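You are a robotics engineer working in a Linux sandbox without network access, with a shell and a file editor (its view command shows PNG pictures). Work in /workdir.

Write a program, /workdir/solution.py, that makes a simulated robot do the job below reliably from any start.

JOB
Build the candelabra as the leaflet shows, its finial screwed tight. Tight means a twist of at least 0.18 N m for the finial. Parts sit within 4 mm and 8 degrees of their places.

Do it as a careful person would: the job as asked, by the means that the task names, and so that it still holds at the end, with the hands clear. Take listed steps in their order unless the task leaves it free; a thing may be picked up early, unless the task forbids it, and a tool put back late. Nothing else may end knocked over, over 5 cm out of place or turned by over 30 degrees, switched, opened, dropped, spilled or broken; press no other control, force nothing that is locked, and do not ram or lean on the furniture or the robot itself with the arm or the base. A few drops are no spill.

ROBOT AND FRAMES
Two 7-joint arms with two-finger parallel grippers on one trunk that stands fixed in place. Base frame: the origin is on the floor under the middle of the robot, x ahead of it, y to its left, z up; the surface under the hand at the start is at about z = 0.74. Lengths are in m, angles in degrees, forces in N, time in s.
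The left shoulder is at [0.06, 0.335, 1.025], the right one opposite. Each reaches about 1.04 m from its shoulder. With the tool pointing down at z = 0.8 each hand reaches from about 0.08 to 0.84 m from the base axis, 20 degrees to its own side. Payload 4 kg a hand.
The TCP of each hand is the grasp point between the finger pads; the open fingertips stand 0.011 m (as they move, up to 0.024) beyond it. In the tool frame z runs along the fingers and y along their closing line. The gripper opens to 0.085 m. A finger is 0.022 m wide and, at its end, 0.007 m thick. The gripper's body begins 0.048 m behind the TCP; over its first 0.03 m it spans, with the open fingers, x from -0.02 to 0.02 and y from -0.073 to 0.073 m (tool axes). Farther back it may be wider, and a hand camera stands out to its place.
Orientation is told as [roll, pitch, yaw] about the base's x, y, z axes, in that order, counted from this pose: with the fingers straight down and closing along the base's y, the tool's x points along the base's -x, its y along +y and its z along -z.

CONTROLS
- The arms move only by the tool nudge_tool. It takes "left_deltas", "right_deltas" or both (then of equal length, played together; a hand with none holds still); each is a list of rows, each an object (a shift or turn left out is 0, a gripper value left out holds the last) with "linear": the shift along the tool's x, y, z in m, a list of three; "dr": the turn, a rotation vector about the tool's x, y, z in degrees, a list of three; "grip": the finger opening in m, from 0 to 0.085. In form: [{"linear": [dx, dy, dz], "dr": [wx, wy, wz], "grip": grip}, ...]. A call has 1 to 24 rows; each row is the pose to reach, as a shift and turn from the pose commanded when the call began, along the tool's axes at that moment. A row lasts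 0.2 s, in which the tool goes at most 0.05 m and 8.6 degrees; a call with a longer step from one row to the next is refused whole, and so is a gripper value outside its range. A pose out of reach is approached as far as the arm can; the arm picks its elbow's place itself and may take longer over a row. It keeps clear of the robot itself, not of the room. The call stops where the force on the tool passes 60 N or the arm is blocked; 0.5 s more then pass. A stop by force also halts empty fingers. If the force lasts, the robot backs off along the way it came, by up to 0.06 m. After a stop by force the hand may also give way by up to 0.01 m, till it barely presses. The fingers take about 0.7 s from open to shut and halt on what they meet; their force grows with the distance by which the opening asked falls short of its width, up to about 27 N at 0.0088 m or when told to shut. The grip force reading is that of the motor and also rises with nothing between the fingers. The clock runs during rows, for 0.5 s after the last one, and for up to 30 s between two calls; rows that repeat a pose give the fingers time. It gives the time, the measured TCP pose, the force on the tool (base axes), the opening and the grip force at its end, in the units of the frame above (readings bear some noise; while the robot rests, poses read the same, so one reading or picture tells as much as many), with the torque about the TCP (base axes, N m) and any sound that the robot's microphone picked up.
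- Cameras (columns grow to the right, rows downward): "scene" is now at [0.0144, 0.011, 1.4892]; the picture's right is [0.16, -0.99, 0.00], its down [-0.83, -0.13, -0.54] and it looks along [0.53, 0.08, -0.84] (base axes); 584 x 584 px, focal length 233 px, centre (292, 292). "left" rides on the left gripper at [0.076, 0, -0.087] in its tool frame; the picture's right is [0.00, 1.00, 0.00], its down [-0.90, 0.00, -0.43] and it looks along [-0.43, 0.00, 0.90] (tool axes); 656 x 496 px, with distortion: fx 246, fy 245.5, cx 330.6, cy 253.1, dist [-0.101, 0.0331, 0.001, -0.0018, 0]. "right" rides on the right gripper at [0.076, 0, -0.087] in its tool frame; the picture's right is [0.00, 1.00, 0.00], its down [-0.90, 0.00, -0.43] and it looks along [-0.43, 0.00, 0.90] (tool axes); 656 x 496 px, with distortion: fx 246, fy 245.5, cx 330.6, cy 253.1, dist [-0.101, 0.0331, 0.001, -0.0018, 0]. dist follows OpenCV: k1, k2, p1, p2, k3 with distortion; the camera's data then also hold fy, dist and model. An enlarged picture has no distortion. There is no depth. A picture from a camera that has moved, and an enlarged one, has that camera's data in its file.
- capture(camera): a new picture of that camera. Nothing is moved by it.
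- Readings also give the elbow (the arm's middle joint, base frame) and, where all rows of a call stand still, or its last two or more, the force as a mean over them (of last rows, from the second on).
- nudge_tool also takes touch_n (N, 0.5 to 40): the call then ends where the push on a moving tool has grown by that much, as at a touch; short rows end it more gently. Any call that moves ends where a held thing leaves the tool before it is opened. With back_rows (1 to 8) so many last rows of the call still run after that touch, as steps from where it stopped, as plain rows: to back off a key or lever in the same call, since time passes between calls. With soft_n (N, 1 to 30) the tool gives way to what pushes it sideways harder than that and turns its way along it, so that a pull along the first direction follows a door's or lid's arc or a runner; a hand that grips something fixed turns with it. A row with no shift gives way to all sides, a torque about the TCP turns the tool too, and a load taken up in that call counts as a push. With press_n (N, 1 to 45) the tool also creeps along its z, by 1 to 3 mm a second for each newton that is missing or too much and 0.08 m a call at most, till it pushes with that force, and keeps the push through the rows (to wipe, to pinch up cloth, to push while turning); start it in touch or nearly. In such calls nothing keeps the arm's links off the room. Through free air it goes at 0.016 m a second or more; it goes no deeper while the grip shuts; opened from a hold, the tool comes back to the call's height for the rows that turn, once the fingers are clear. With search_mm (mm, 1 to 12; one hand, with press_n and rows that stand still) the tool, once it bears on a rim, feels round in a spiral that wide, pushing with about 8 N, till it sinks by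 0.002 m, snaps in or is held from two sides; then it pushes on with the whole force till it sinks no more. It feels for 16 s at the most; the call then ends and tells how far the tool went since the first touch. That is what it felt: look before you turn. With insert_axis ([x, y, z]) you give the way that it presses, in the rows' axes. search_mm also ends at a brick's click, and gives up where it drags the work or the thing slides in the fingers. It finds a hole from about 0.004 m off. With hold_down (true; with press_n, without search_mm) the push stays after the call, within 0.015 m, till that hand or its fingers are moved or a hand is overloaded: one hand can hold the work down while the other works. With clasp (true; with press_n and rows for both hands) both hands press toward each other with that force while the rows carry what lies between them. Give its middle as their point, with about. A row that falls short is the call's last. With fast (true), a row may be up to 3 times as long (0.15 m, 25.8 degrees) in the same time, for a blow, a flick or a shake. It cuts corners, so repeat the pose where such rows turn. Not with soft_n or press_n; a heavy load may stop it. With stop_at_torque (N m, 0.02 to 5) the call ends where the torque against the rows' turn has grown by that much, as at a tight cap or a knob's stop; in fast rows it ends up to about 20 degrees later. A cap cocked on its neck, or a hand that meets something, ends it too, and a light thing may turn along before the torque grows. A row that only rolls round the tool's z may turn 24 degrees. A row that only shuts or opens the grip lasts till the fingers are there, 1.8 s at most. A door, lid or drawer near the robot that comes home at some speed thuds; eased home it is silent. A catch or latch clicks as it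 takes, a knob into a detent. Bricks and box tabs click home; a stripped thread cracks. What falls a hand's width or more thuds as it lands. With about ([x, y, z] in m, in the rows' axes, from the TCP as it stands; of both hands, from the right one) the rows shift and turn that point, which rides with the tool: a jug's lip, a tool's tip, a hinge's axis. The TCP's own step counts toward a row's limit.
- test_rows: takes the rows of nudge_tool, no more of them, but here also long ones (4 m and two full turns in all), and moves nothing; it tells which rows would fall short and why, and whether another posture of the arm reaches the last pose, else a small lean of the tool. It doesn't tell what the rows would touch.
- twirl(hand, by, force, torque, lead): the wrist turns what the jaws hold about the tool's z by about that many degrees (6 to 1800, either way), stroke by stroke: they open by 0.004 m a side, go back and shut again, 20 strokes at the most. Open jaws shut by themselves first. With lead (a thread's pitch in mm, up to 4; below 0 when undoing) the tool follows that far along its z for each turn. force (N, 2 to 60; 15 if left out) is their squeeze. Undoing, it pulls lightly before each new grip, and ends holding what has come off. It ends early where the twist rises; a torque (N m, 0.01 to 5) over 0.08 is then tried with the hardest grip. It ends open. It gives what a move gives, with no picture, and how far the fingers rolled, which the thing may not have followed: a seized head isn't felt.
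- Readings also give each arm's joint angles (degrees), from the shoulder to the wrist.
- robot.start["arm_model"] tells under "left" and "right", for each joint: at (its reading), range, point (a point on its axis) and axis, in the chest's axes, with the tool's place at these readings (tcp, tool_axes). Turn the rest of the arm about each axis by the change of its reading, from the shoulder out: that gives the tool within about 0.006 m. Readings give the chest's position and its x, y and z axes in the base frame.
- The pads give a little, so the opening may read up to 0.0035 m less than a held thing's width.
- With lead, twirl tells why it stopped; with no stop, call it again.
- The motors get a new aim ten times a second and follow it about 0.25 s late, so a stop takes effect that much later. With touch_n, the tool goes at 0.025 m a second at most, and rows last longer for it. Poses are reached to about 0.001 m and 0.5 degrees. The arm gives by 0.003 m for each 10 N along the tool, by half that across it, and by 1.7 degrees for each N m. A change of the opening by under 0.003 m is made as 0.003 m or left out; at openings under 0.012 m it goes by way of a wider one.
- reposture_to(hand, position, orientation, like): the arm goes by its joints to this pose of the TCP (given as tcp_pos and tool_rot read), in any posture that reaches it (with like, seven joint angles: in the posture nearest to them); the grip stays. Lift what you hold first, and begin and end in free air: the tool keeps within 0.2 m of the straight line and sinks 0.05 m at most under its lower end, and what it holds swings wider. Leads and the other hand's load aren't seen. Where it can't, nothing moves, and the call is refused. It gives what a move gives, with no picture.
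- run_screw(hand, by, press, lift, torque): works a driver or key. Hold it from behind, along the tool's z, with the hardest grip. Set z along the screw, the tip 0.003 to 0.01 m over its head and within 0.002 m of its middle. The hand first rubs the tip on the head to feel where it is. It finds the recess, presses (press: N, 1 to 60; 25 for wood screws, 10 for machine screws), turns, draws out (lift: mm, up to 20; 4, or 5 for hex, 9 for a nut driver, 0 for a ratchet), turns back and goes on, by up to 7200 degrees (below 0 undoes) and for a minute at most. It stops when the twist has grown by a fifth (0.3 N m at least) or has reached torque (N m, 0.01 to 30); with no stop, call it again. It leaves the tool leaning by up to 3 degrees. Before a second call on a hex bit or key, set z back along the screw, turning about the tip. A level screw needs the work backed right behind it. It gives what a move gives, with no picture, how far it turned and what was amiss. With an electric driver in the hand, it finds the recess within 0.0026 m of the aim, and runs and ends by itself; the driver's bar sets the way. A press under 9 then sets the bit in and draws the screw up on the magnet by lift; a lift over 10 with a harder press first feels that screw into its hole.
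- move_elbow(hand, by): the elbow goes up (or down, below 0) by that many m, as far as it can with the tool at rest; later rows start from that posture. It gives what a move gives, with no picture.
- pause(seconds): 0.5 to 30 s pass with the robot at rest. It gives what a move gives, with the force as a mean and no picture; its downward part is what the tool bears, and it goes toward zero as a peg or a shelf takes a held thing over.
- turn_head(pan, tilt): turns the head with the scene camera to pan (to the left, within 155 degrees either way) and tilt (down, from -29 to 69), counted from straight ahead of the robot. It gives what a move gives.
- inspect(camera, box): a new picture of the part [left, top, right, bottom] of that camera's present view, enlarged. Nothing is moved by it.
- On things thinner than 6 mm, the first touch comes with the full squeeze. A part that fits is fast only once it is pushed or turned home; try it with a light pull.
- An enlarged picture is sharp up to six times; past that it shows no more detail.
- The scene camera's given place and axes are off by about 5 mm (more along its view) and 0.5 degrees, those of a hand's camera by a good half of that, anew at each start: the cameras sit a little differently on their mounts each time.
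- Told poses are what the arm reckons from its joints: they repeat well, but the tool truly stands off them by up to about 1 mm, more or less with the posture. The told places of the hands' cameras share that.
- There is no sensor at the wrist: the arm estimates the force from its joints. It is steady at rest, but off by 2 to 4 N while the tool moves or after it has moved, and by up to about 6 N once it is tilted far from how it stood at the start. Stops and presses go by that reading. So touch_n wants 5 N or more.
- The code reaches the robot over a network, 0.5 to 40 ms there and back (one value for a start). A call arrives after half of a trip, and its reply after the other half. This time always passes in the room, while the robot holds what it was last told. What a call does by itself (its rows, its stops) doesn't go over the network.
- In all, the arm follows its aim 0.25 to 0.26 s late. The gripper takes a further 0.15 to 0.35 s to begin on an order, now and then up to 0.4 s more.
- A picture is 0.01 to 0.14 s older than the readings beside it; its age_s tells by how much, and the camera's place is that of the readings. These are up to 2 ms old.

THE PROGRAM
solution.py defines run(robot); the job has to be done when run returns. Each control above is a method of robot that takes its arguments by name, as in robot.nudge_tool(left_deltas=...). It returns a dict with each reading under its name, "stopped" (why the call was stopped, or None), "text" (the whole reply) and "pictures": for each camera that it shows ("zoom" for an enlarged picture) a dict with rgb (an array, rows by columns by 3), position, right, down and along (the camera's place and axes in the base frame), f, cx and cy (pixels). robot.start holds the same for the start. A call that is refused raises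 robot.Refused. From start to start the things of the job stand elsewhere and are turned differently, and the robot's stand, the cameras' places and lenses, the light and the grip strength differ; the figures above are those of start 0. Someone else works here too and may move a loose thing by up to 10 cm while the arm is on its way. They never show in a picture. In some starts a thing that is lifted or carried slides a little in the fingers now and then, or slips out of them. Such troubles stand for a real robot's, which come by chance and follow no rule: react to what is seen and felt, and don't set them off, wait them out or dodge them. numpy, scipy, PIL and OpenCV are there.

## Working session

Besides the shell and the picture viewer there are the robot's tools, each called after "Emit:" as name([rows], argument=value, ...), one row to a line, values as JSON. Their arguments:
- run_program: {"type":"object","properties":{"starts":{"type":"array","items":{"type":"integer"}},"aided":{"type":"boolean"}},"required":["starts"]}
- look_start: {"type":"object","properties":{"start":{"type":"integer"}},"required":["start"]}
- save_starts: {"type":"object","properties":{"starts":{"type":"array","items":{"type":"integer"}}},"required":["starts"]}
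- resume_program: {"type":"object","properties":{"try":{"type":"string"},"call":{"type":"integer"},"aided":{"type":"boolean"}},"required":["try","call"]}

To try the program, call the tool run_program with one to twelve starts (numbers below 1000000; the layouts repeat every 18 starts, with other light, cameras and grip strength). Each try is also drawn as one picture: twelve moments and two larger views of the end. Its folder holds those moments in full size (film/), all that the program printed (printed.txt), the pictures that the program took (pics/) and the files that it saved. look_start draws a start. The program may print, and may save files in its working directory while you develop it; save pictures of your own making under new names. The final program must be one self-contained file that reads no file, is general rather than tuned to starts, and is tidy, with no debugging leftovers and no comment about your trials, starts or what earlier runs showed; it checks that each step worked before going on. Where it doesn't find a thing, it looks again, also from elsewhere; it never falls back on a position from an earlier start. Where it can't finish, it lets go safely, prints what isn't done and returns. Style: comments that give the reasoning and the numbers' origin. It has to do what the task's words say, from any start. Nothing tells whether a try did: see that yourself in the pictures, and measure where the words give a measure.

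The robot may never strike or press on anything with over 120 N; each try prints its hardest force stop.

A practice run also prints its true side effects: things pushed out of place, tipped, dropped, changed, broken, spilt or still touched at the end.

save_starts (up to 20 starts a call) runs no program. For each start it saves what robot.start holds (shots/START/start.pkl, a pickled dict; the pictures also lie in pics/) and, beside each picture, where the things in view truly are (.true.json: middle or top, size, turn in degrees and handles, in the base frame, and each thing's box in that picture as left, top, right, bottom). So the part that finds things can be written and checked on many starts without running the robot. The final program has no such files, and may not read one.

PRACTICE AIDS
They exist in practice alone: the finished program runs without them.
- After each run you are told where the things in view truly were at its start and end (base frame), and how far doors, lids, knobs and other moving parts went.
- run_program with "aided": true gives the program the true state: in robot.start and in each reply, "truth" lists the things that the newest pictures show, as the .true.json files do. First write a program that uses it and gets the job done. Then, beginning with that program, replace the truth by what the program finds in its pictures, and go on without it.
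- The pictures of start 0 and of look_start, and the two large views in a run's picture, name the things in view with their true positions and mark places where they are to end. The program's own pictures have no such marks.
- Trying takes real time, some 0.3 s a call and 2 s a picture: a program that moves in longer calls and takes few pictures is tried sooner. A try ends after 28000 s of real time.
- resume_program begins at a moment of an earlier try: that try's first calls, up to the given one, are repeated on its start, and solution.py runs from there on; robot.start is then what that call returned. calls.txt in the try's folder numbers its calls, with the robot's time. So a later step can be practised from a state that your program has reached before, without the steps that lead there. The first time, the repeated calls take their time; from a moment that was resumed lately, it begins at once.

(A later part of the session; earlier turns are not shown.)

```bash
cd /workdir; ls; ls runs | tail -20; wc -l dev/src/*; cat dev/mk.sh; for s in 0; do cat runs/009_start$s/log.txt | cut -c1-260; done
```

```text
__pycache__
dev
pics
runs
shots
solution.py
start0
006_start1
006_start11
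006_start13
006_start14
006_start16
006_start2
006_start4
006_start5
006_start6
006_start7
006_start8
006_start9
007_start0
007_start14
007_start5
008_start0
009_start0
009_start10
009_start3
009_start7
   86 dev/src/10_geometry.py
  130 dev/src/20_shapes.py
   44 dev/src/25_gripper.py
  199 dev/src/30_vision.py
  187 dev/src/40_search.py
  168 dev/src/50_hand.py
  238 dev/src/60_plan.py
  229 dev/src/70_bench.py
  253 dev/src/80_job.py
   59 dev/src/95_dev.py
 1593 total
#!/bin/sh
# mk.sh [RUN CALL] : development build, optionally with a saved state
cd /workdir/dev; cat src/*.py > ../solution.py
if [ -n "$1" ]; then python3 -c "
import base64;s=open('../solution.py').read()
open('../solution.py','w').write(s.replace('#STATE','STATE='+repr(base64.b64encode(open('../runs/$1/state$2.pkl','rb').read()))))"; fi
python3 -m py_compile ../solution.py && wc -l ../solution.py
[16 1] found leaflet [([0.817, -0.143, 0.871], 0.46)]
[16 3] found rack [([0.412, -0.129, 0.754], 0.67)]
[16 3] found block [([0.409, 0.471, 0.757], 0.52)]
[16 4] found foot [([0.482, 0.057, 0.814], 0.51)]
[16 4] found candle [([0.322, 0.468, 0.812], 0), ([0.38, 0.469, 0.812], 0), ([0.438, 0.47, 0.812], 0), ([0.496, 0.472, 0.812], 0)]
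[16 5] found hub [([0.487, 0.23, 0.753], 0.47)]
[16 5] found dish [([0.28, 0.388, 0.749], 0.77), ([0.409, 0.382, 0.749], 0.75), ([0.459, 0.587, 0.749], 0.73), ([0.35, 0.284, 0.749], 0.71)]
[16 12] found arm [([0.31, 0.017, 0.767], 0.53), ([0.396, -0.316, 0.769], 0.49), ([0.66, 0.165, 0.768], 0.44), ([0.564, -0.233, 0.767], 0.44)]
[16 12] found finial [([0.601, 0.315, 0.752], 0.44)]
[16 12] found ball [([0.274, 0.262, 0.765], 0.24)]
[45 13]     kept 1 cal
[45 13]     kept 2 cal
[45 13]     kept 3 cal
[45 13]     kept 4 cal
[45 13] calibrate right [-2.  -2.7  1.1] [-0.25 -0.16 -0.11] [0.4811 0.0519 0.7416] 0.59
[65 14]     kept 5 cal
[65 14]     kept 6 cal
[65 14]     kept 7 cal
[65 14]     kept 8 cal
[65 14] calibrate left [-3.6 -3.7  2.4] [-0.08  0.27 -0.14] [0.4827 0.0508 0.7427] 0.64
[65 14] CHECKPOINT 32
[65 15] plan ball left tilt 30 30 roll 22 46 open 0.067 0.067 cost 1.05 to [0.482 0.051 0.8  ] True
[69 15]   locate dish [ 1.8 -0.6 -0.3] at [0.3518 0.2772 0.7485] tilt 0.2 q 0.75 merit 0.69
[69 16]   locate ball [ 2.7  0.2 -0.1] at [0.276  0.2562 0.765 ] tilt 0.1 q 0.6 merit 0.24
[69 16]     kept 9 look_ball
[69 17] plan ball left tilt 30 30 roll 22 46 open 0.067 0.067 cost 0.85 to [0.482 0.051 0.8  ] True
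[76 17]   gripped 0.048 q [12.3, 42.0, 7.8, 121.1, -17.7, 47.9, -0.1] roll 22 elbow off [-0.01 -0.08  0.  ]
[80 17]   in hand ball [-0.   0.6  0.6] 0.8 q 0.64
[80 17]   base foot [ 0.4 -0.2 -0.8] 0.1 at [0.4823 0.0512 0.7392] q 0.8
[80 17]     kept 10 over_ball
[81 17]   above [ 0.4  0.3 91.9]
[88 17]   lowered [0.1 0.2 0.6] None [0.4, -0.3, 4.6] q [24.3, 53.7, 8.7, 70.7, -28.1, 80.2, -34.3] roll 46 elbow off [-0.02 -0.06  0.  ]
[91 17]   seated ball [0.1 0.3 0.7] 0.3 q 0.79
[91 17]     kept 11 seated_ball
[91 17] CHECKPOINT 49
[91 17] plan hub left tilt 0 0 roll 42 48 open 0.078 0.078 cost 0.48 to [0.482 0.051 0.849] True
[93 18]   locate hub [ 0.5 -1.5 -2.4] at [0.4869 0.2223 0.7505] tilt 0.1 q 0.69 merit 0.55
[93 18]     kept 12 look_hub
[93 18] plan hub left tilt 0 0 roll 41 48 open 0.078 0.078 cost 0.45 to [0.482 0.051 0.849] True
[99 18]   gripped 0.0592 q [21.4, 41.0, 11.0, 107.9, -13.7, 32.4, -9.4] roll 41 elbow off [-0.02 -0.08  0.  ]
[104 18]   in hand hub [-0.1  0.4 -1.2] 0.7 q 0.73
[104 18]   base foot [ 0.1  0.1 -0. ] 0.2 at [0.4825 0.0513 0.7392] q 0.78
[104 18]     kept 13 over_hub
[105 18]   above [ 0.5  0.6 41.7]
[109 18]   lowered [-0.4 -0.4 -0.3] None [-0.9, 0.5, 1.5] q [40.6, 36.5, 11.9, 88.5, -8.7, 56.5, -30.9] roll 48 elbow off [-0.04 -0.06  0.  ]
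[112 19]   seated hub [ 0.  -0.5 -1.7] 0.5 q 0.79
[112 19]     kept 14 seated_hub
[112 19] CHECKPOINT 65
[112 19] plan finial left tilt 34 57 roll 37 -120 open 0.044 0.044 cost 3.53 to [ 0.61 -0.09  0.74] False
[115 19]   locate finial [-0.1 -2.   0.4] at [0.6005 0.3071 0.7523] tilt 89.9 q 0.74 merit 0.48
[115 19]     kept 15 look_finial
[115 19] plan finial left tilt 33 57 roll 37 -120 open 0.044 0.044 cost 2.91 to [ 0.65 -0.01  0.74] False
[121 19]   gripped 0.026 q [-4.7, 70.7, 14.0, 45.7, -30.4, 94.4, -27.2] roll 38 elbow off [ 0.01 -0.05 -0.  ]
[129 19]   in hand finial [-0.3 -0.2 -1. ] 0.4 q 0.87
[129 19]     kept 16 down_finial
[131 19]   above [-0.9 -0.2  3. ]
[132 19]   lowered [ 0.1 -0.1  0.2] None [0.4, -1.5, 1.4] q [-1.9, 77.9, -25.0, 47.7, -33.1, 70.7, 114.9] roll -119 elbow off [ 0.    0.04 -0.01]
[135 19] CHECKPOINT 81
[135 20] plan finial left tilt 0 0 roll -102 -96 open 0.044 0.044 cost 0.37 to [0.482 0.051 0.875] True
[137 20]   locate finial [ 0.3 -0.5 -0.1] at [ 0.6503 -0.0106  0.7701] tilt 0.4 q 0.72 merit 0.54
[137 20]     kept 17 look_finial
[137 20] plan finial left tilt 0 0 roll -102 -96 open 0.044 0.044 cost 0.3 to [0.482 0.051 0.875] True
[142 20]   gripped 0.0256 q [28.9, 66.1, -3.7, 43.2, 4.1, 70.6, 105.3] roll -102 elbow off [-0.   -0.01  0.  ]
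[146 20]   in hand finial [-0.1 -0.1  0.6] 0.7 q 0.76
[146 20]   base foot [-0.7  0.   0.2] 0.0 at [0.4818 0.0513 0.7393] q 0.8
[146 20]     kept 18 over_finial
[148 20]   above [ 0.1 -0.3 16.5]
[150 20]   lowered [0.2 0.2 7.6] stopped in row 7 (left hand): the force on the tool changed by as much as was asked; the commanded pose now lies on the row's line, as far along as the tool got [-1.4, 0.6, 2.5] q [30.6, 32.6, -4.4, 84.9, 2.9, 62.5, 102.2] roll
[211 20] TWIRL time: 211.2
left_tcp_pos: [0.4814, 0.0514, 0.9237]
left_tool_rot: [-0.5, -0.7, -57.8]
left_wrist_force: [0.4, -1.1, 2.7]
left_mean force: [0.25, -0.98, 2.78]
left_ft_torque: [-0.07, 0.07, -0.07]
left_gripper_width: 0.0384
left_finger_force: 0.1
left_joint angles: [2.1, 44.9, -57.2, 84.2, 38.2, 71.2, 174.2]
left_elbow: [0.3531, 0.3278, 1.327]
right_tcp_pos: [0.3327, -0.6615, 1.198]
right_tool_rot: [-0.4, 0.1, 137.6]
right_wrist_force: [-2.2, 1.3, 0.9]
right_mean force: [-2.08, 1.34, 0.93]
right_ft_torque: [-0.2, -0.3, -0.18]
right_gripper_width: 0.0852
right_finger_force: 0.0
right_joint angles: [-34.2, 17.8, 27.3, 58.5, -8.8, 105.5, 15.7]
right_elbow: [0.1651, -0.409, 1.4251]
chest position: [0.0, -0.0001, 1.0248]
chest axes: [[1.0, 0.0, 0.0], [0.0, 1.0, 0.0], [0.0, 0.0, 1.0]]
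head pan, tilt: [3.0, 56.1]
fingers rolled: 820.0
strokes: 6
[211 20]     kept 19 twirl
[284 20] TWIRL time: 283.5
left_tcp_pos: [0.4817, 0.0513, 0.9216]
left_tool_rot: [-0.6, 0.2, -58.2]
left_wrist_force: [2.4, 0.2, 2.7]
left_mean force: [2.44, 0.18, 2.73]
left_ft_torque: [-0.22, 0.21, 0.21]
left_gripper_width: 0.0384
left_finger_force: 0.1
left_joint angles: [2.2, 46.3, -58.5, 83.3, 39.5, 73.1, 173.8]
left_elbow: [0.3609, 0.3271, 1.3189]
right_tcp_pos: [0.3327, -0.6615, 1.198]
right_tool_rot: [-0.4, 0.1, 137.6]
right_wrist_force: [-0.7, 2.1, 1.2]
right_mean force: [-0.73, 2.07, 1.25]
right_ft_torque: [-0.27, -0.04, -0.05]
right_gripper_width: 0.0852
right_finger_force: 0.1
right_joint angles: [-34.2, 17.8, 27.3, 58.5, -8.8, 105.5, 15.7]
right_elbow: [0.1651, -0.409, 1.4251]
chest position: [0.0, -0.0001, 1.0248]
chest axes: [[1.0, 0.0, 0.0], [0.0, 1.0, 0.0], [0.0, 0.0, 1.0]]
head pan, tilt: [3.0, 56.1]
fingers rolled: 900.0
strokes: 6
[284 20]     kept 20 twirl
[336 20] TWIRL time: 336.5
left_tcp_pos: [0.4813, 0.0512, 0.9204]
left_tool_rot: [0.5, 0.6, 73.8]
left_wrist_force: [-0.3, -0.4, 2.0]
left_mean force: [-0.26, -0.54, 1.97]
left_ft_torque: [-0.15, 0.05, 0.18]
left_gripper_width: 0.0384
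left_finger_force: 0.0
left_joint angles: [17.3, 35.9, -26.1, 84.3, 15.9, 63.8, 60.1]
left_elbow: [0.295, 0.263, 1.367]
right_tcp_pos: [0.3327, -0.6615, 1.198]
right_tool_rot: [-0.4, 0.1, 137.6]
right_wrist_force: [-0.6, 3.1, 1.0]
right_mean force: [-0.6, 3.12, 1.05]
right_ft_torque: [-0.33, -0.11, -0.07]
right_gripper_width: 0.0852
right_finger_force: 0.0
right_joint angles: [-34.2, 17.8, 27.3, 58.5, -8.8, 105.5, 15.6]
right_elbow: [0.1651, -0.409, 1.4251]
chest position: [0.0, -0.0001, 1.0248]
chest axes: [[1.0, 0.0, 0.0], [0.0, 1.0, 0.0], [0.0, 0.0, 1.0]]
head pan, tilt: [3.0, 56.1]
fingers rolled: 450.0
strokes: 5
stopped: the twist at the wrist rose to the torque ask
[336 20]     kept 21 twirl
[339 20]   seated finial [ 0.4 -0.4  0.4] 8.8 q 0.8
[339 20]     kept 22 seated_finial
[339 20] NOT SEATED
[339 20] CHECKPOINT 103
[339 20] plan arm left tilt 1 1 roll -27 -28 open 0.0276 0.0276 cost 0.3 to [0.474 0.07  0.853] True
[342 20]   locate arm [ 0.4  0.9 -0.5] at [0.3097 0.0121 0.7666] tilt 1.4 q 0.65 merit 0.55
[342 20]     kept 23 look_arm
[342 21] plan arm left tilt 1 1 roll -28 -28 open 0.0276 0.0276 cost 0.17 to [0.474 0.07  0.853] True
[348 21]   gripped 0.0096 q [40.0, 38.3, -19.8, 110.5, 21.2, 33.3, 18.3] roll -27 elbow off [ 0.03  0.02 -0.  ]
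[353 21]   in hand arm [ 0.  -0.2 -0.9] 1.2 q 0.72
[353 21]   base hub [ 0.9 -0.4 -1.1] 0.0 at [0.4824 0.0503 0.8464] q 0.64
[353 21]     kept 24 over_arm
[354 21]   above [-0.1 -0.4 24.2]
[356 21]   lowered [-0.7  0.7 20.3] stopped in row 6 (left hand): the force on the tool changed by as much as was asked; the commanded pose now lies on the row's line, as far along as the tool got [-1.7, 1.4, 1.4] q [19.5, 30.3, -17.6, 91.2, 11.2, 60.8, 29.1] 
[358 21]   in hand arm [ 0.1 -0.1 -0.2] 0.1 q 0.71
[358 21]   base hub [0.1 0.1 0.1] 0.1 at [0.4825 0.0504 0.8464] q 0.62
[358 21]     kept 25 over_arm
[359 21]   above [ 0.4  0.4 23.8]
[363 21]   lowered [-0.7  0.7  3. ] stopped in row 13 (left hand): the force on the tool changed by as much as was asked; the commanded pose now lies on the row's line, as far along as the tool got [-1.1, -0.7, 2.3] q [19.8, 31.5, -17.3, 92.7, 12.0, 58.0, 28.2
[365 21]   in hand arm [-0.  -0.3  0.5] 0.2 q 0.7
[365 21]   base hub [0.4 0.3 0.3] 0.1 at [0.4829 0.0507 0.8467] q 0.63
[365 21]     kept 26 over_arm
[366 21]   above [-0.  -0.  23.2]
[370 21]   lowered [-0.4  0.7  2.2] stopped in row 13 (left hand): the force on the tool changed by as much as was asked; the commanded pose now lies on the row's line, as far along as the tool got [-1.2, -1.3, 2.4] q [19.5, 31.6, -17.6, 92.6, 11.9, 58.2, 28.9
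[373 21]   seated arm [-0.1 -0.6  2.1] 0.2 q 0.67
[373 21]     kept 27 seated_arm
[373 21] CHECKPOINT 129
[373 21] plan arm left tilt 2 1 roll -36 68 open 0.0276 0.0276 cost 0.28 to [0.463 0.043 0.852] True
[375 21]   locate arm [ 0.1 -0.9 -2.1] at [0.6601 0.1585 0.7662] tilt 2.3 q 0.66 merit 0.54
[375 21]     kept 28 look_arm
[375 21] plan arm left tilt 2 1 roll -38 68 open 0.0276 0.0276 cost 0.18 to [0.463 0.043 0.852] True
[380 21]   gripped 0.0096 q [11.3, 59.1, -13.2, 59.2, 11.2, 61.3, 38.3] roll -38 elbow off [ 0.    0.01 -0.  ]
[387 21]   in hand arm [ 0.1  1.3 -1.5] 1.0 q 0.67
[387 22]   base hub [ 0.5  0.1 -0.8] 0.3 at [0.4834 0.0508 0.8459] q 0.6
[387 22]     kept 29 over_arm
[388 22]   above [ 0.3  0.5 23.9]
[391 22]   lowered [-0.6 -0.   4. ] stopped in row 13 (left hand): the force on the tool changed by as much as was asked; the commanded pose now lies on the row's line, as far along as the tool got [0.1, 0.5, 3.2] q [37.4, 31.3, -0.7, 90.9, 1.0, 58.5, -58.6] r
[393 22]   in hand arm [-0.8  0.3  0.3] 0.3 q 0.68
[393 22]   base hub [-0.2 -0.5 -0.1] 0.2 at [0.4833 0.0503 0.8457] q 0.61
[393 22]     kept 30 over_arm
[395 22]   above [ 0.1 -0.1 23.5]
[398 22]   lowered [-0.9 -0.1  3.7] stopped in row 13 (left hand): the force on the tool changed by as much as was asked; the commanded pose now lies on the row's line, as far along as the tool got [0.3, -1.4, 2.5] q [37.5, 31.2, -0.5, 91.1, 0.9, 58.2, -58.5] 
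[400 22]   in hand arm [-0.1 -0.3  0.1] 0.2 q 0.68
[400 22]   base hub [-0.  -0.   0.2] 0.1 at [0.4832 0.0502 0.8459] q 0.63
[400 22]     kept 31 over_arm
[402 22]   above [-0.3 -0.3 23.5]
[404 22]   lowered [-0.9  0.1  3.9] stopped in row 13 (left hand): the force on the tool changed by as much as was asked; the commanded pose now lies on the row's line, as far along as the tool got [0.1, 0.5, 3.5] q [37.0, 31.2, -0.6, 90.9, 0.3, 58.4, -57.8] r
[407 22]   in hand arm [ 1.4 -0.1 -0.8] 2.1 q 0.62
[407 22]   base hub [ 0.1  0.2 -0. ] 0.2 at [0.4833 0.0504 0.8459] q 0.65
[407 22]     kept 32 over_arm
[408 22]   above [-0.2 -0.5 24.4]
[410 22]   lowered [-0.8 -0.2 22.3] stopped in row 5 (left hand): the force on the tool changed by as much as was asked; the commanded pose now lies on the row's line, as far along as the tool got [-0.5, 0.6, 1.7] q [35.6, 30.5, -1.0, 88.4, -1.4, 62.4, -55.9] 
[411 22] TROUBLE the arm doesn't go into its place
[411 22] Traceback (most recent call last):
  File "solution.py", line 1522, in build
    self.install(todo[0].shape)
    ~~~~~~~~~~~~^^^^^^^^^^^^^^^
  File "solution.py", line 1488, in install
    self.insert(plan)
    ~~~~~~~~~~~^^^^^^
  File "solution.py", line 1457, in insert
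    raise Trouble(f"the {thing.shape.name} doesn't go into its place")
<run_path>.Trouble: the arm doesn't go into its place

During handling of the above exception, another exception occurred:

Traceback (most recent call last):
  File "solution.py", line 1591, in run
    try: _run(robot)
         ~~~~^^^^^^^
  File "solution.py", line 1534, in run
    Job(robot).build()
    ~~~~~~~~~~~~~~~~^^
  File "solution.py", line 1528, in build
    self.recover()
    ~~~~~~~~~~~~^^
  File "solution.py", line 1503, in recover
    raise Trouble("still holding")
<run_path>.Trouble: still holding
```

```bash
cd /workdir/dev/src; cat 10_geometry.py 20_shapes.py 25_gripper.py
```

```text
import copy
import heapq
import itertools

import cv2
import numpy as np
from scipy.spatial import cKDTree
from scipy.spatial.transform import Rotation

MM = 0.001
TABLE = 0.74                      # height of the table top, from the task
X, Y, Z = np.eye(3)
DOWN = np.diag([-1.0, 1.0, -1.0])  # the tool's axes at roll = pitch = yaw = 0


# ---------------------------------------------------------------- poses (4 x 4 matrices)

def unit(v):
    v = np.asarray(v, float)
    return v / (np.linalg.norm(v, axis=-1, keepdims=True) + 1e-12)


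def pose(position=(0, 0, 0), axes=np.eye(3)):
    T = np.eye(4)
    T[:3, :3], T[:3, 3] = axes, position
    return T


def rot(axis, degrees):
    return cv2.Rodrigues(unit(axis) * np.radians(degrees))[0]


def turn(axis, degrees, about=(0, 0, 0)):
    R = rot(axis, degrees)
    return pose(about - R @ about, R)


def inverse(T):
    return pose(-T[:3, :3].T @ T[:3, 3], T[:3, :3].T)


def apply(T, points):
    return np.asarray(points) @ T[:3, :3].T + T[:3, 3]


def shifted(T, by):
    return pose(T[:3, 3] + by, T[:3, :3])


def rotation_vector(R):
    """In degrees."""
    return Rotation.from_matrix(R[:3, :3]).as_rotvec(degrees=True)


def angle(a, b):
    return np.degrees(np.arccos(np.clip(unit(a) @ unit(b), -1, 1)))


def swing(a, b):
    """The least rotation that takes direction a to direction b."""
    axis = np.cross(a, b)
    return rot(axis if np.linalg.norm(axis) > 1e-9 else np.cross(a, [0.6, 0.48, 0.64]), angle(a, b))


def heading(v):
    return np.degrees(np.arctan2(v[1], v[0]))


def along(degrees):
    return rot(Z, degrees) @ X


def nudged(T, x, frame):
    """T shifted by x[:3] and turned by x[3:] (radians) along and about the axes of a frame."""
    step = pose(x[:3], cv2.Rodrigues(np.asarray(x[3:6], float))[0])
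    return frame @ step @ inverse(frame) @ T


def spread(mm, degrees):
    """Six standard deviations for nudged()."""
    return np.r_[np.broadcast_to(mm, 3) * MM, np.radians(np.broadcast_to(degrees, 3))]


def thinned(points, spacing):
    _, keep = np.unique(np.round(points / spacing).astype(int), axis=0, return_index=True)
    return points[keep]


# ---------------------------------------------------------------- shapes of the things

def lathe(profile, sides=48, at=(0, 0, 0)):
    """Rings of (radius, height), listed with the material to their left."""
    a = np.arange(sides) * 2 * np.pi / sides
    return np.array([np.c_[r * np.cos(a), r * np.sin(a), np.full(sides, z)] for r, z in profile]) + at


def prism(profile, at=(0, 0, 0)):
    """Rectangular rings of (half length, half width, height)."""
    return np.array([[(a, b, z), (-a, b, z), (-a, -b, z), (a, -b, z)] for a, b, z in profile]) + at


def block(length, width, bottom, top, at=(0, 0, 0)):
    a, b = length / 2, width / 2
    return prism([(0, 0, bottom), (a, b, bottom), (a, b, top), (0, 0, top)], at)


def tube(path, radius, sides=24):
    """A round bar along a path of (x, z)."""
    centre = np.array([(x, 0, z) for x, z in path], float)
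    legs = unit(np.diff(centre, axis=0))
    across = np.cross(Y, unit(np.r_[legs[:1], legs] + np.r_[legs, legs[-1:]]))
    a = np.arange(sides)[:, None] * 2 * np.pi / sides
    return np.array([c + radius * (np.cos(a) * u + np.sin(a) * Y) for c, u in zip(centre, across)])


class Shape:
    """A surface made of stacks of rings (mm), kept as short pieces of edge and as points.

    An edge shows in a picture where one of its two faces turns away from the camera, or where
    they meet in a crease. `unseen` stacks, such as clear glass, count for collisions alone.
    """

    def __init__(self, name, stuff, stacks, unseen=(), pitch=1.2, crease=42):
        self.name, self.stuff, self.pitch = name, stuff, pitch * MM
        stacks = [np.asarray(s, float) * MM for s in stacks]
        edges = np.concatenate([self._edges(s) for s in stacks])
        start, run, left, right = edges.transpose(1, 0, 2)
        length = np.linalg.norm(run, axis=1)
        pieces = np.ceil(length / self.pitch - 1e-6).astype(int)
        owner = np.repeat(np.arange(len(pieces)), pieces)
        share = (np.arange(len(owner)) - np.repeat(np.cumsum(pieces) - pieces, pieces) + 0.5) / pieces[owner]
        self.points = start[owner] + share[:, None] * run[owner]
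        self.tangents, self.lengths = unit(run)[owner], length[owner] / pieces[owner]
        self.left, self.right = left[owner], right[owner]
        self.crease = np.sum(self.left * self.right, axis=1) < np.cos(np.radians(crease))
        self.skin = np.concatenate([self._skin(s) for s in stacks])
        hull = np.concatenate([self.skin] + [self._skin(np.asarray(s, float) * MM) for s in unseen])
        self.cloud = thinned(hull, 2.5 * self.pitch)
        self.centre = (hull.min(0) + hull.max(0)) / 2
        self.radius = np.linalg.norm(hull - self.centre, axis=1).max()
        self.rims = {}

    @staticmethod
    def _edges(V):
        """Start, run and the two face normals of each edge of a stack."""
        W = np.roll(V, -1, axis=1)
        N = unit(np.cross(W[1:] - V[:-1], V[1:] - W[:-1]))
        round_ = np.stack([V, W - V, np.r_[N[:1], N], np.r_[N, N[-1:]]], axis=2)
        upward = np.stack([V[:-1], V[1:] - V[:-1], np.roll(N, 1, axis=1), N], axis=2)
        return np.r_[round_.reshape(-1, 4, 3), upward.reshape(-1, 4, 3)]

    def _skin(self, V):
        points = []
        for lower, upper in zip(V[:-1], V[1:]):
            for s in np.linspace(0, 1, 2 + int(np.linalg.norm(upper - lower, axis=1).max() / self.pitch)):
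                ring = lower + s * (upper - lower)
                run = np.roll(ring, -1, axis=0) - ring
                count = 1 + int(np.linalg.norm(run, axis=1).max() / self.pitch)
                points += [ring + run * k / count for k in range(count)]
        return thinned(np.concatenate(points), 0.7 * self.pitch)


def socket(quarter):
    mouth = prism([(6.5, 5.5, 26), (6.2, 5.2, 26), (5.2, 4.2, 25), (5.2, 4.2, 20)], (20.8, 0, 0))
    return mouth @ rot(Z, 90 * quarter).T


# All sizes are in mm, measured on enlarged pictures of the parts. Each part's origin is the
# middle of its underside (for an arm: of its peg), with z up as it is built in.
FOOT = Shape("foot", "brass", [
    lathe([(0, 0), (70, 0), (70, 6.9), (50.4, 17), (50.4, 17.7), (30, 26), (11, 40), (11, 50), (17.1, 55.2),
           (17.1, 59.7), (4, 59.7)], 72),
    lathe([(4, 59.7), (4, 147), (3, 148), (0, 148)], 24)], pitch=1.6)
BALL = Shape("ball", "glass", [
    lathe([(4.4, 1.5), (5.9, 0), (14, 0), (14, 4), (21, 12), (25, 21), (25, 29), (21, 38), (14, 46), (14, 50),
           (5.9, 50), (4.4, 48.5), (4.4, 47)], 12)], crease=15)
HUB = Shape("hub", "brass", [
    lathe([(0, 0), (23, 0), (30, 6), (30, 26), (4.4, 26), (4.4, 20)], 72), *map(socket, range(4))])
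FINIAL = Shape("finial", "brass", [
    lathe([(4.4, 4), (4.4, 1.3), (5.7, 0), (10.5, 0), (10.5, 16), (9.5, 16)]),
    lathe([(10.5, 16), (7.5, 20.2), (13, 28.3), (13, 42.5), (1.7, 60), (0, 60)], 8)], crease=25)
ARM = Shape("arm", "brass", [
    block(9.9, 7.7, 0, 20.6), block(12, 12, 20.6, 31.5),
    tube([(1.5, 30), (9.7, 42), (18.8, 45.3), (27.9, 44.8), (40.3, 33.7), (50.9, 15), (66.2, 6.1), (82.6, 10.5),
          (90.5, 22.7), (91, 29)], 4.8),
    lathe([(5, 27.2), (18, 33.7), (18, 35.8), (13.4, 35.8), (13.4, 59.3), (12.7, 60), (11.3, 60), (10.3, 59),
           (10.3, 45)], at=(91, 0, 0))])
DISH = Shape("dish", "gilt", [lathe([(26.5, 17), (26.5, 15.3), (29.7, 15.3), (29.7, 17), (26.5, 17)], 72)],
             [lathe([(14, 0), (20, 0), (29.5, 8), (29.5, 15)])])
CANDLE = Shape("candle", "white", [
    lathe([(0, 0), (9, 0), (10, 1), (10, 100), (2.2, 103.7), (5, 112), (0.8, 128), (0, 128)], 36)])

# The things that are no part of the candelabra, and must stay where they are.
RACK = Shape("rack", "wood", [block(240, 140, 0, 4), block(240, 32, 4, 26, (0, 44.6, 0)),
                              block(240, 15.5, 4, 9, (0, -23.4, 0))], pitch=3)
BLOCK = Shape("block", "wood", [block(230, 44, 0, 31)], pitch=2.5)
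LEAFLET = Shape("leaflet", "gilt", [block(3, 424, 0, 302) @ rot(Y, 30).T],
                [np.array([[(a, 212, z), (b, 212, z), (b, -212, z), (a, -212, z)] for a, b, z in
                           ((220, 0, 0), (155, 150, 262))])], pitch=4)

ROUND = range(0, 360, 15)
for S, rests, unrest, choices, marks in [
        (FOOT, [(Z, [0])], spread((5, 5, 0.3), 0.1), 1, [(0, 0, 0)]),
        (BALL, [(Z, [0, 10, 20])], spread((4, 4, 0.5), (0.3, 0.3, 8)), 3, [(0, 0, 0)]),
        (HUB, [(Z, range(0, 90, 15))], spread((4, 4, 0.5), (0.3, 0.3, 10)), 3, [(30, 0, 0)]),
        (FINIAL, [(Z, [0]), (rot(Z, 22.5) @ X, ROUND)], spread((4, 4, 0.5), (5, 5, 10)), 6, [(0, 0, 0), (0, 0, 60)]),
        (ARM, [(rot(X, lean) @ Z, ROUND) for lean in (0, -22, 22, -85, 85)], spread(4, 10), 10, [(0, 0, 0), (91, 0, 60)]),
        (DISH, [(Z, [0])], spread((4, 4, 0.5), 0.3), 2, [(0, 0, 0)]),
        (CANDLE, [(Z, [0]), (X, ROUND)], spread(4, (1, 1, 5)), 4, [(0, 0, 0), (0, 0, 128)]),
        (RACK, [(Z, range(0, 360, 12))], spread((5, 5, 0.5), (0.1, 0.1, 3)), 4, [(100, 0, 0)]),
        (BLOCK, [(Z, range(0, 180, 10))], spread((5, 5, 0.5), (0.1, 0.1, 3)), 2, [(100, 0, 0)]),
        (LEAFLET, [(Z, range(-60, 61, 10))], spread((8, 8, 0.5), (0.1, 0.1, 3)), 1, [(0, 100, 0), (0, -100, 0)])]:
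    S.rests, S.unrest, S.choices, S.marks = rests, unrest, choices, np.array(marks) * MM
    S.upright, S.least, S.good = Z, 0.15, 0.6
ARM.upright = rot(Y, -2.3) @ Z
BALL.least, BALL.good = 0.1, 0.5


# ---------------------------------------------------------------- the gripper's shape

FULL = 0.085                           # the widest opening
CAMERA = np.array([0.076, 0, -0.087])  # the hand camera's place in the tool frame


def fingertip(opening):
    """How far the tips stand beyond the TCP. They swing on 57 mm links: 11 mm open, 24 mm shut."""
    return np.sqrt(0.05715 ** 2 - (opening / 2 - 0.005) ** 2) - 0.0328


def finger_boxes(opening):
    """Boxes (low corner, high corner; tool frame) round the pads, their links and the palm."""
    y, tip = opening / 2, fingertip(opening)
    side = [((-0.011, y, tip - 0.038), (0.011, y + 0.0075, tip)),
            ((-0.009, y + 0.007, tip - 0.038), (0.009, y + 0.015, tip - 0.006)),
            ((-0.020, y - 0.001, tip - 0.052), (0.020, y + 0.034, tip - 0.036)),
            ((-0.020, 0.75 * y, -0.048), (0.020, y / 2 + 0.054, tip - 0.052))]
    boxes = side + [((a, -e, c), (d, -b, f)) for (a, b, c), (d, e, f) in side]
    return np.array(boxes + [((-0.02, -0.073, -0.1), (0.02, 0.073, -0.048))])


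def hand_boxes(opening):
    """The same with the camera, the fittings and the wrist, as the other hand's camera sees them."""
    rest = np.array([((38, -16, -128), (99, 16, -83)), ((-57, -20, -121), (-29, 20, -82)),
                     ((-38, -38, -240), (38, 38, -100)), ((30, -56, -166), (79, 56, -140)),
                     ((-50, -50, -355), (50, 50, -240))]) * MM
    return np.r_[finger_boxes(opening), rest]


def gap(boxes, T, points, most=0.03):
    """How far boxes at a pose stay from points, up to `most`; below 0 if they hold any."""
    local = apply(inverse(T), points)
    local = local[np.all((local > boxes[:, 0].min(0) - most) & (local < boxes[:, 1].max(0) + most), axis=1)]
    for low, high in boxes:
        most = np.maximum(low - local, local - high).max(1).min(initial=most)
    return most


def headroom(boxes, T):
    """How far boxes at a pose stay above the table."""
    return np.minimum(boxes[:, 0] * T[2, :3], boxes[:, 1] * T[2, :3]).sum(1).min() + T[2, 3] - TABLE
```

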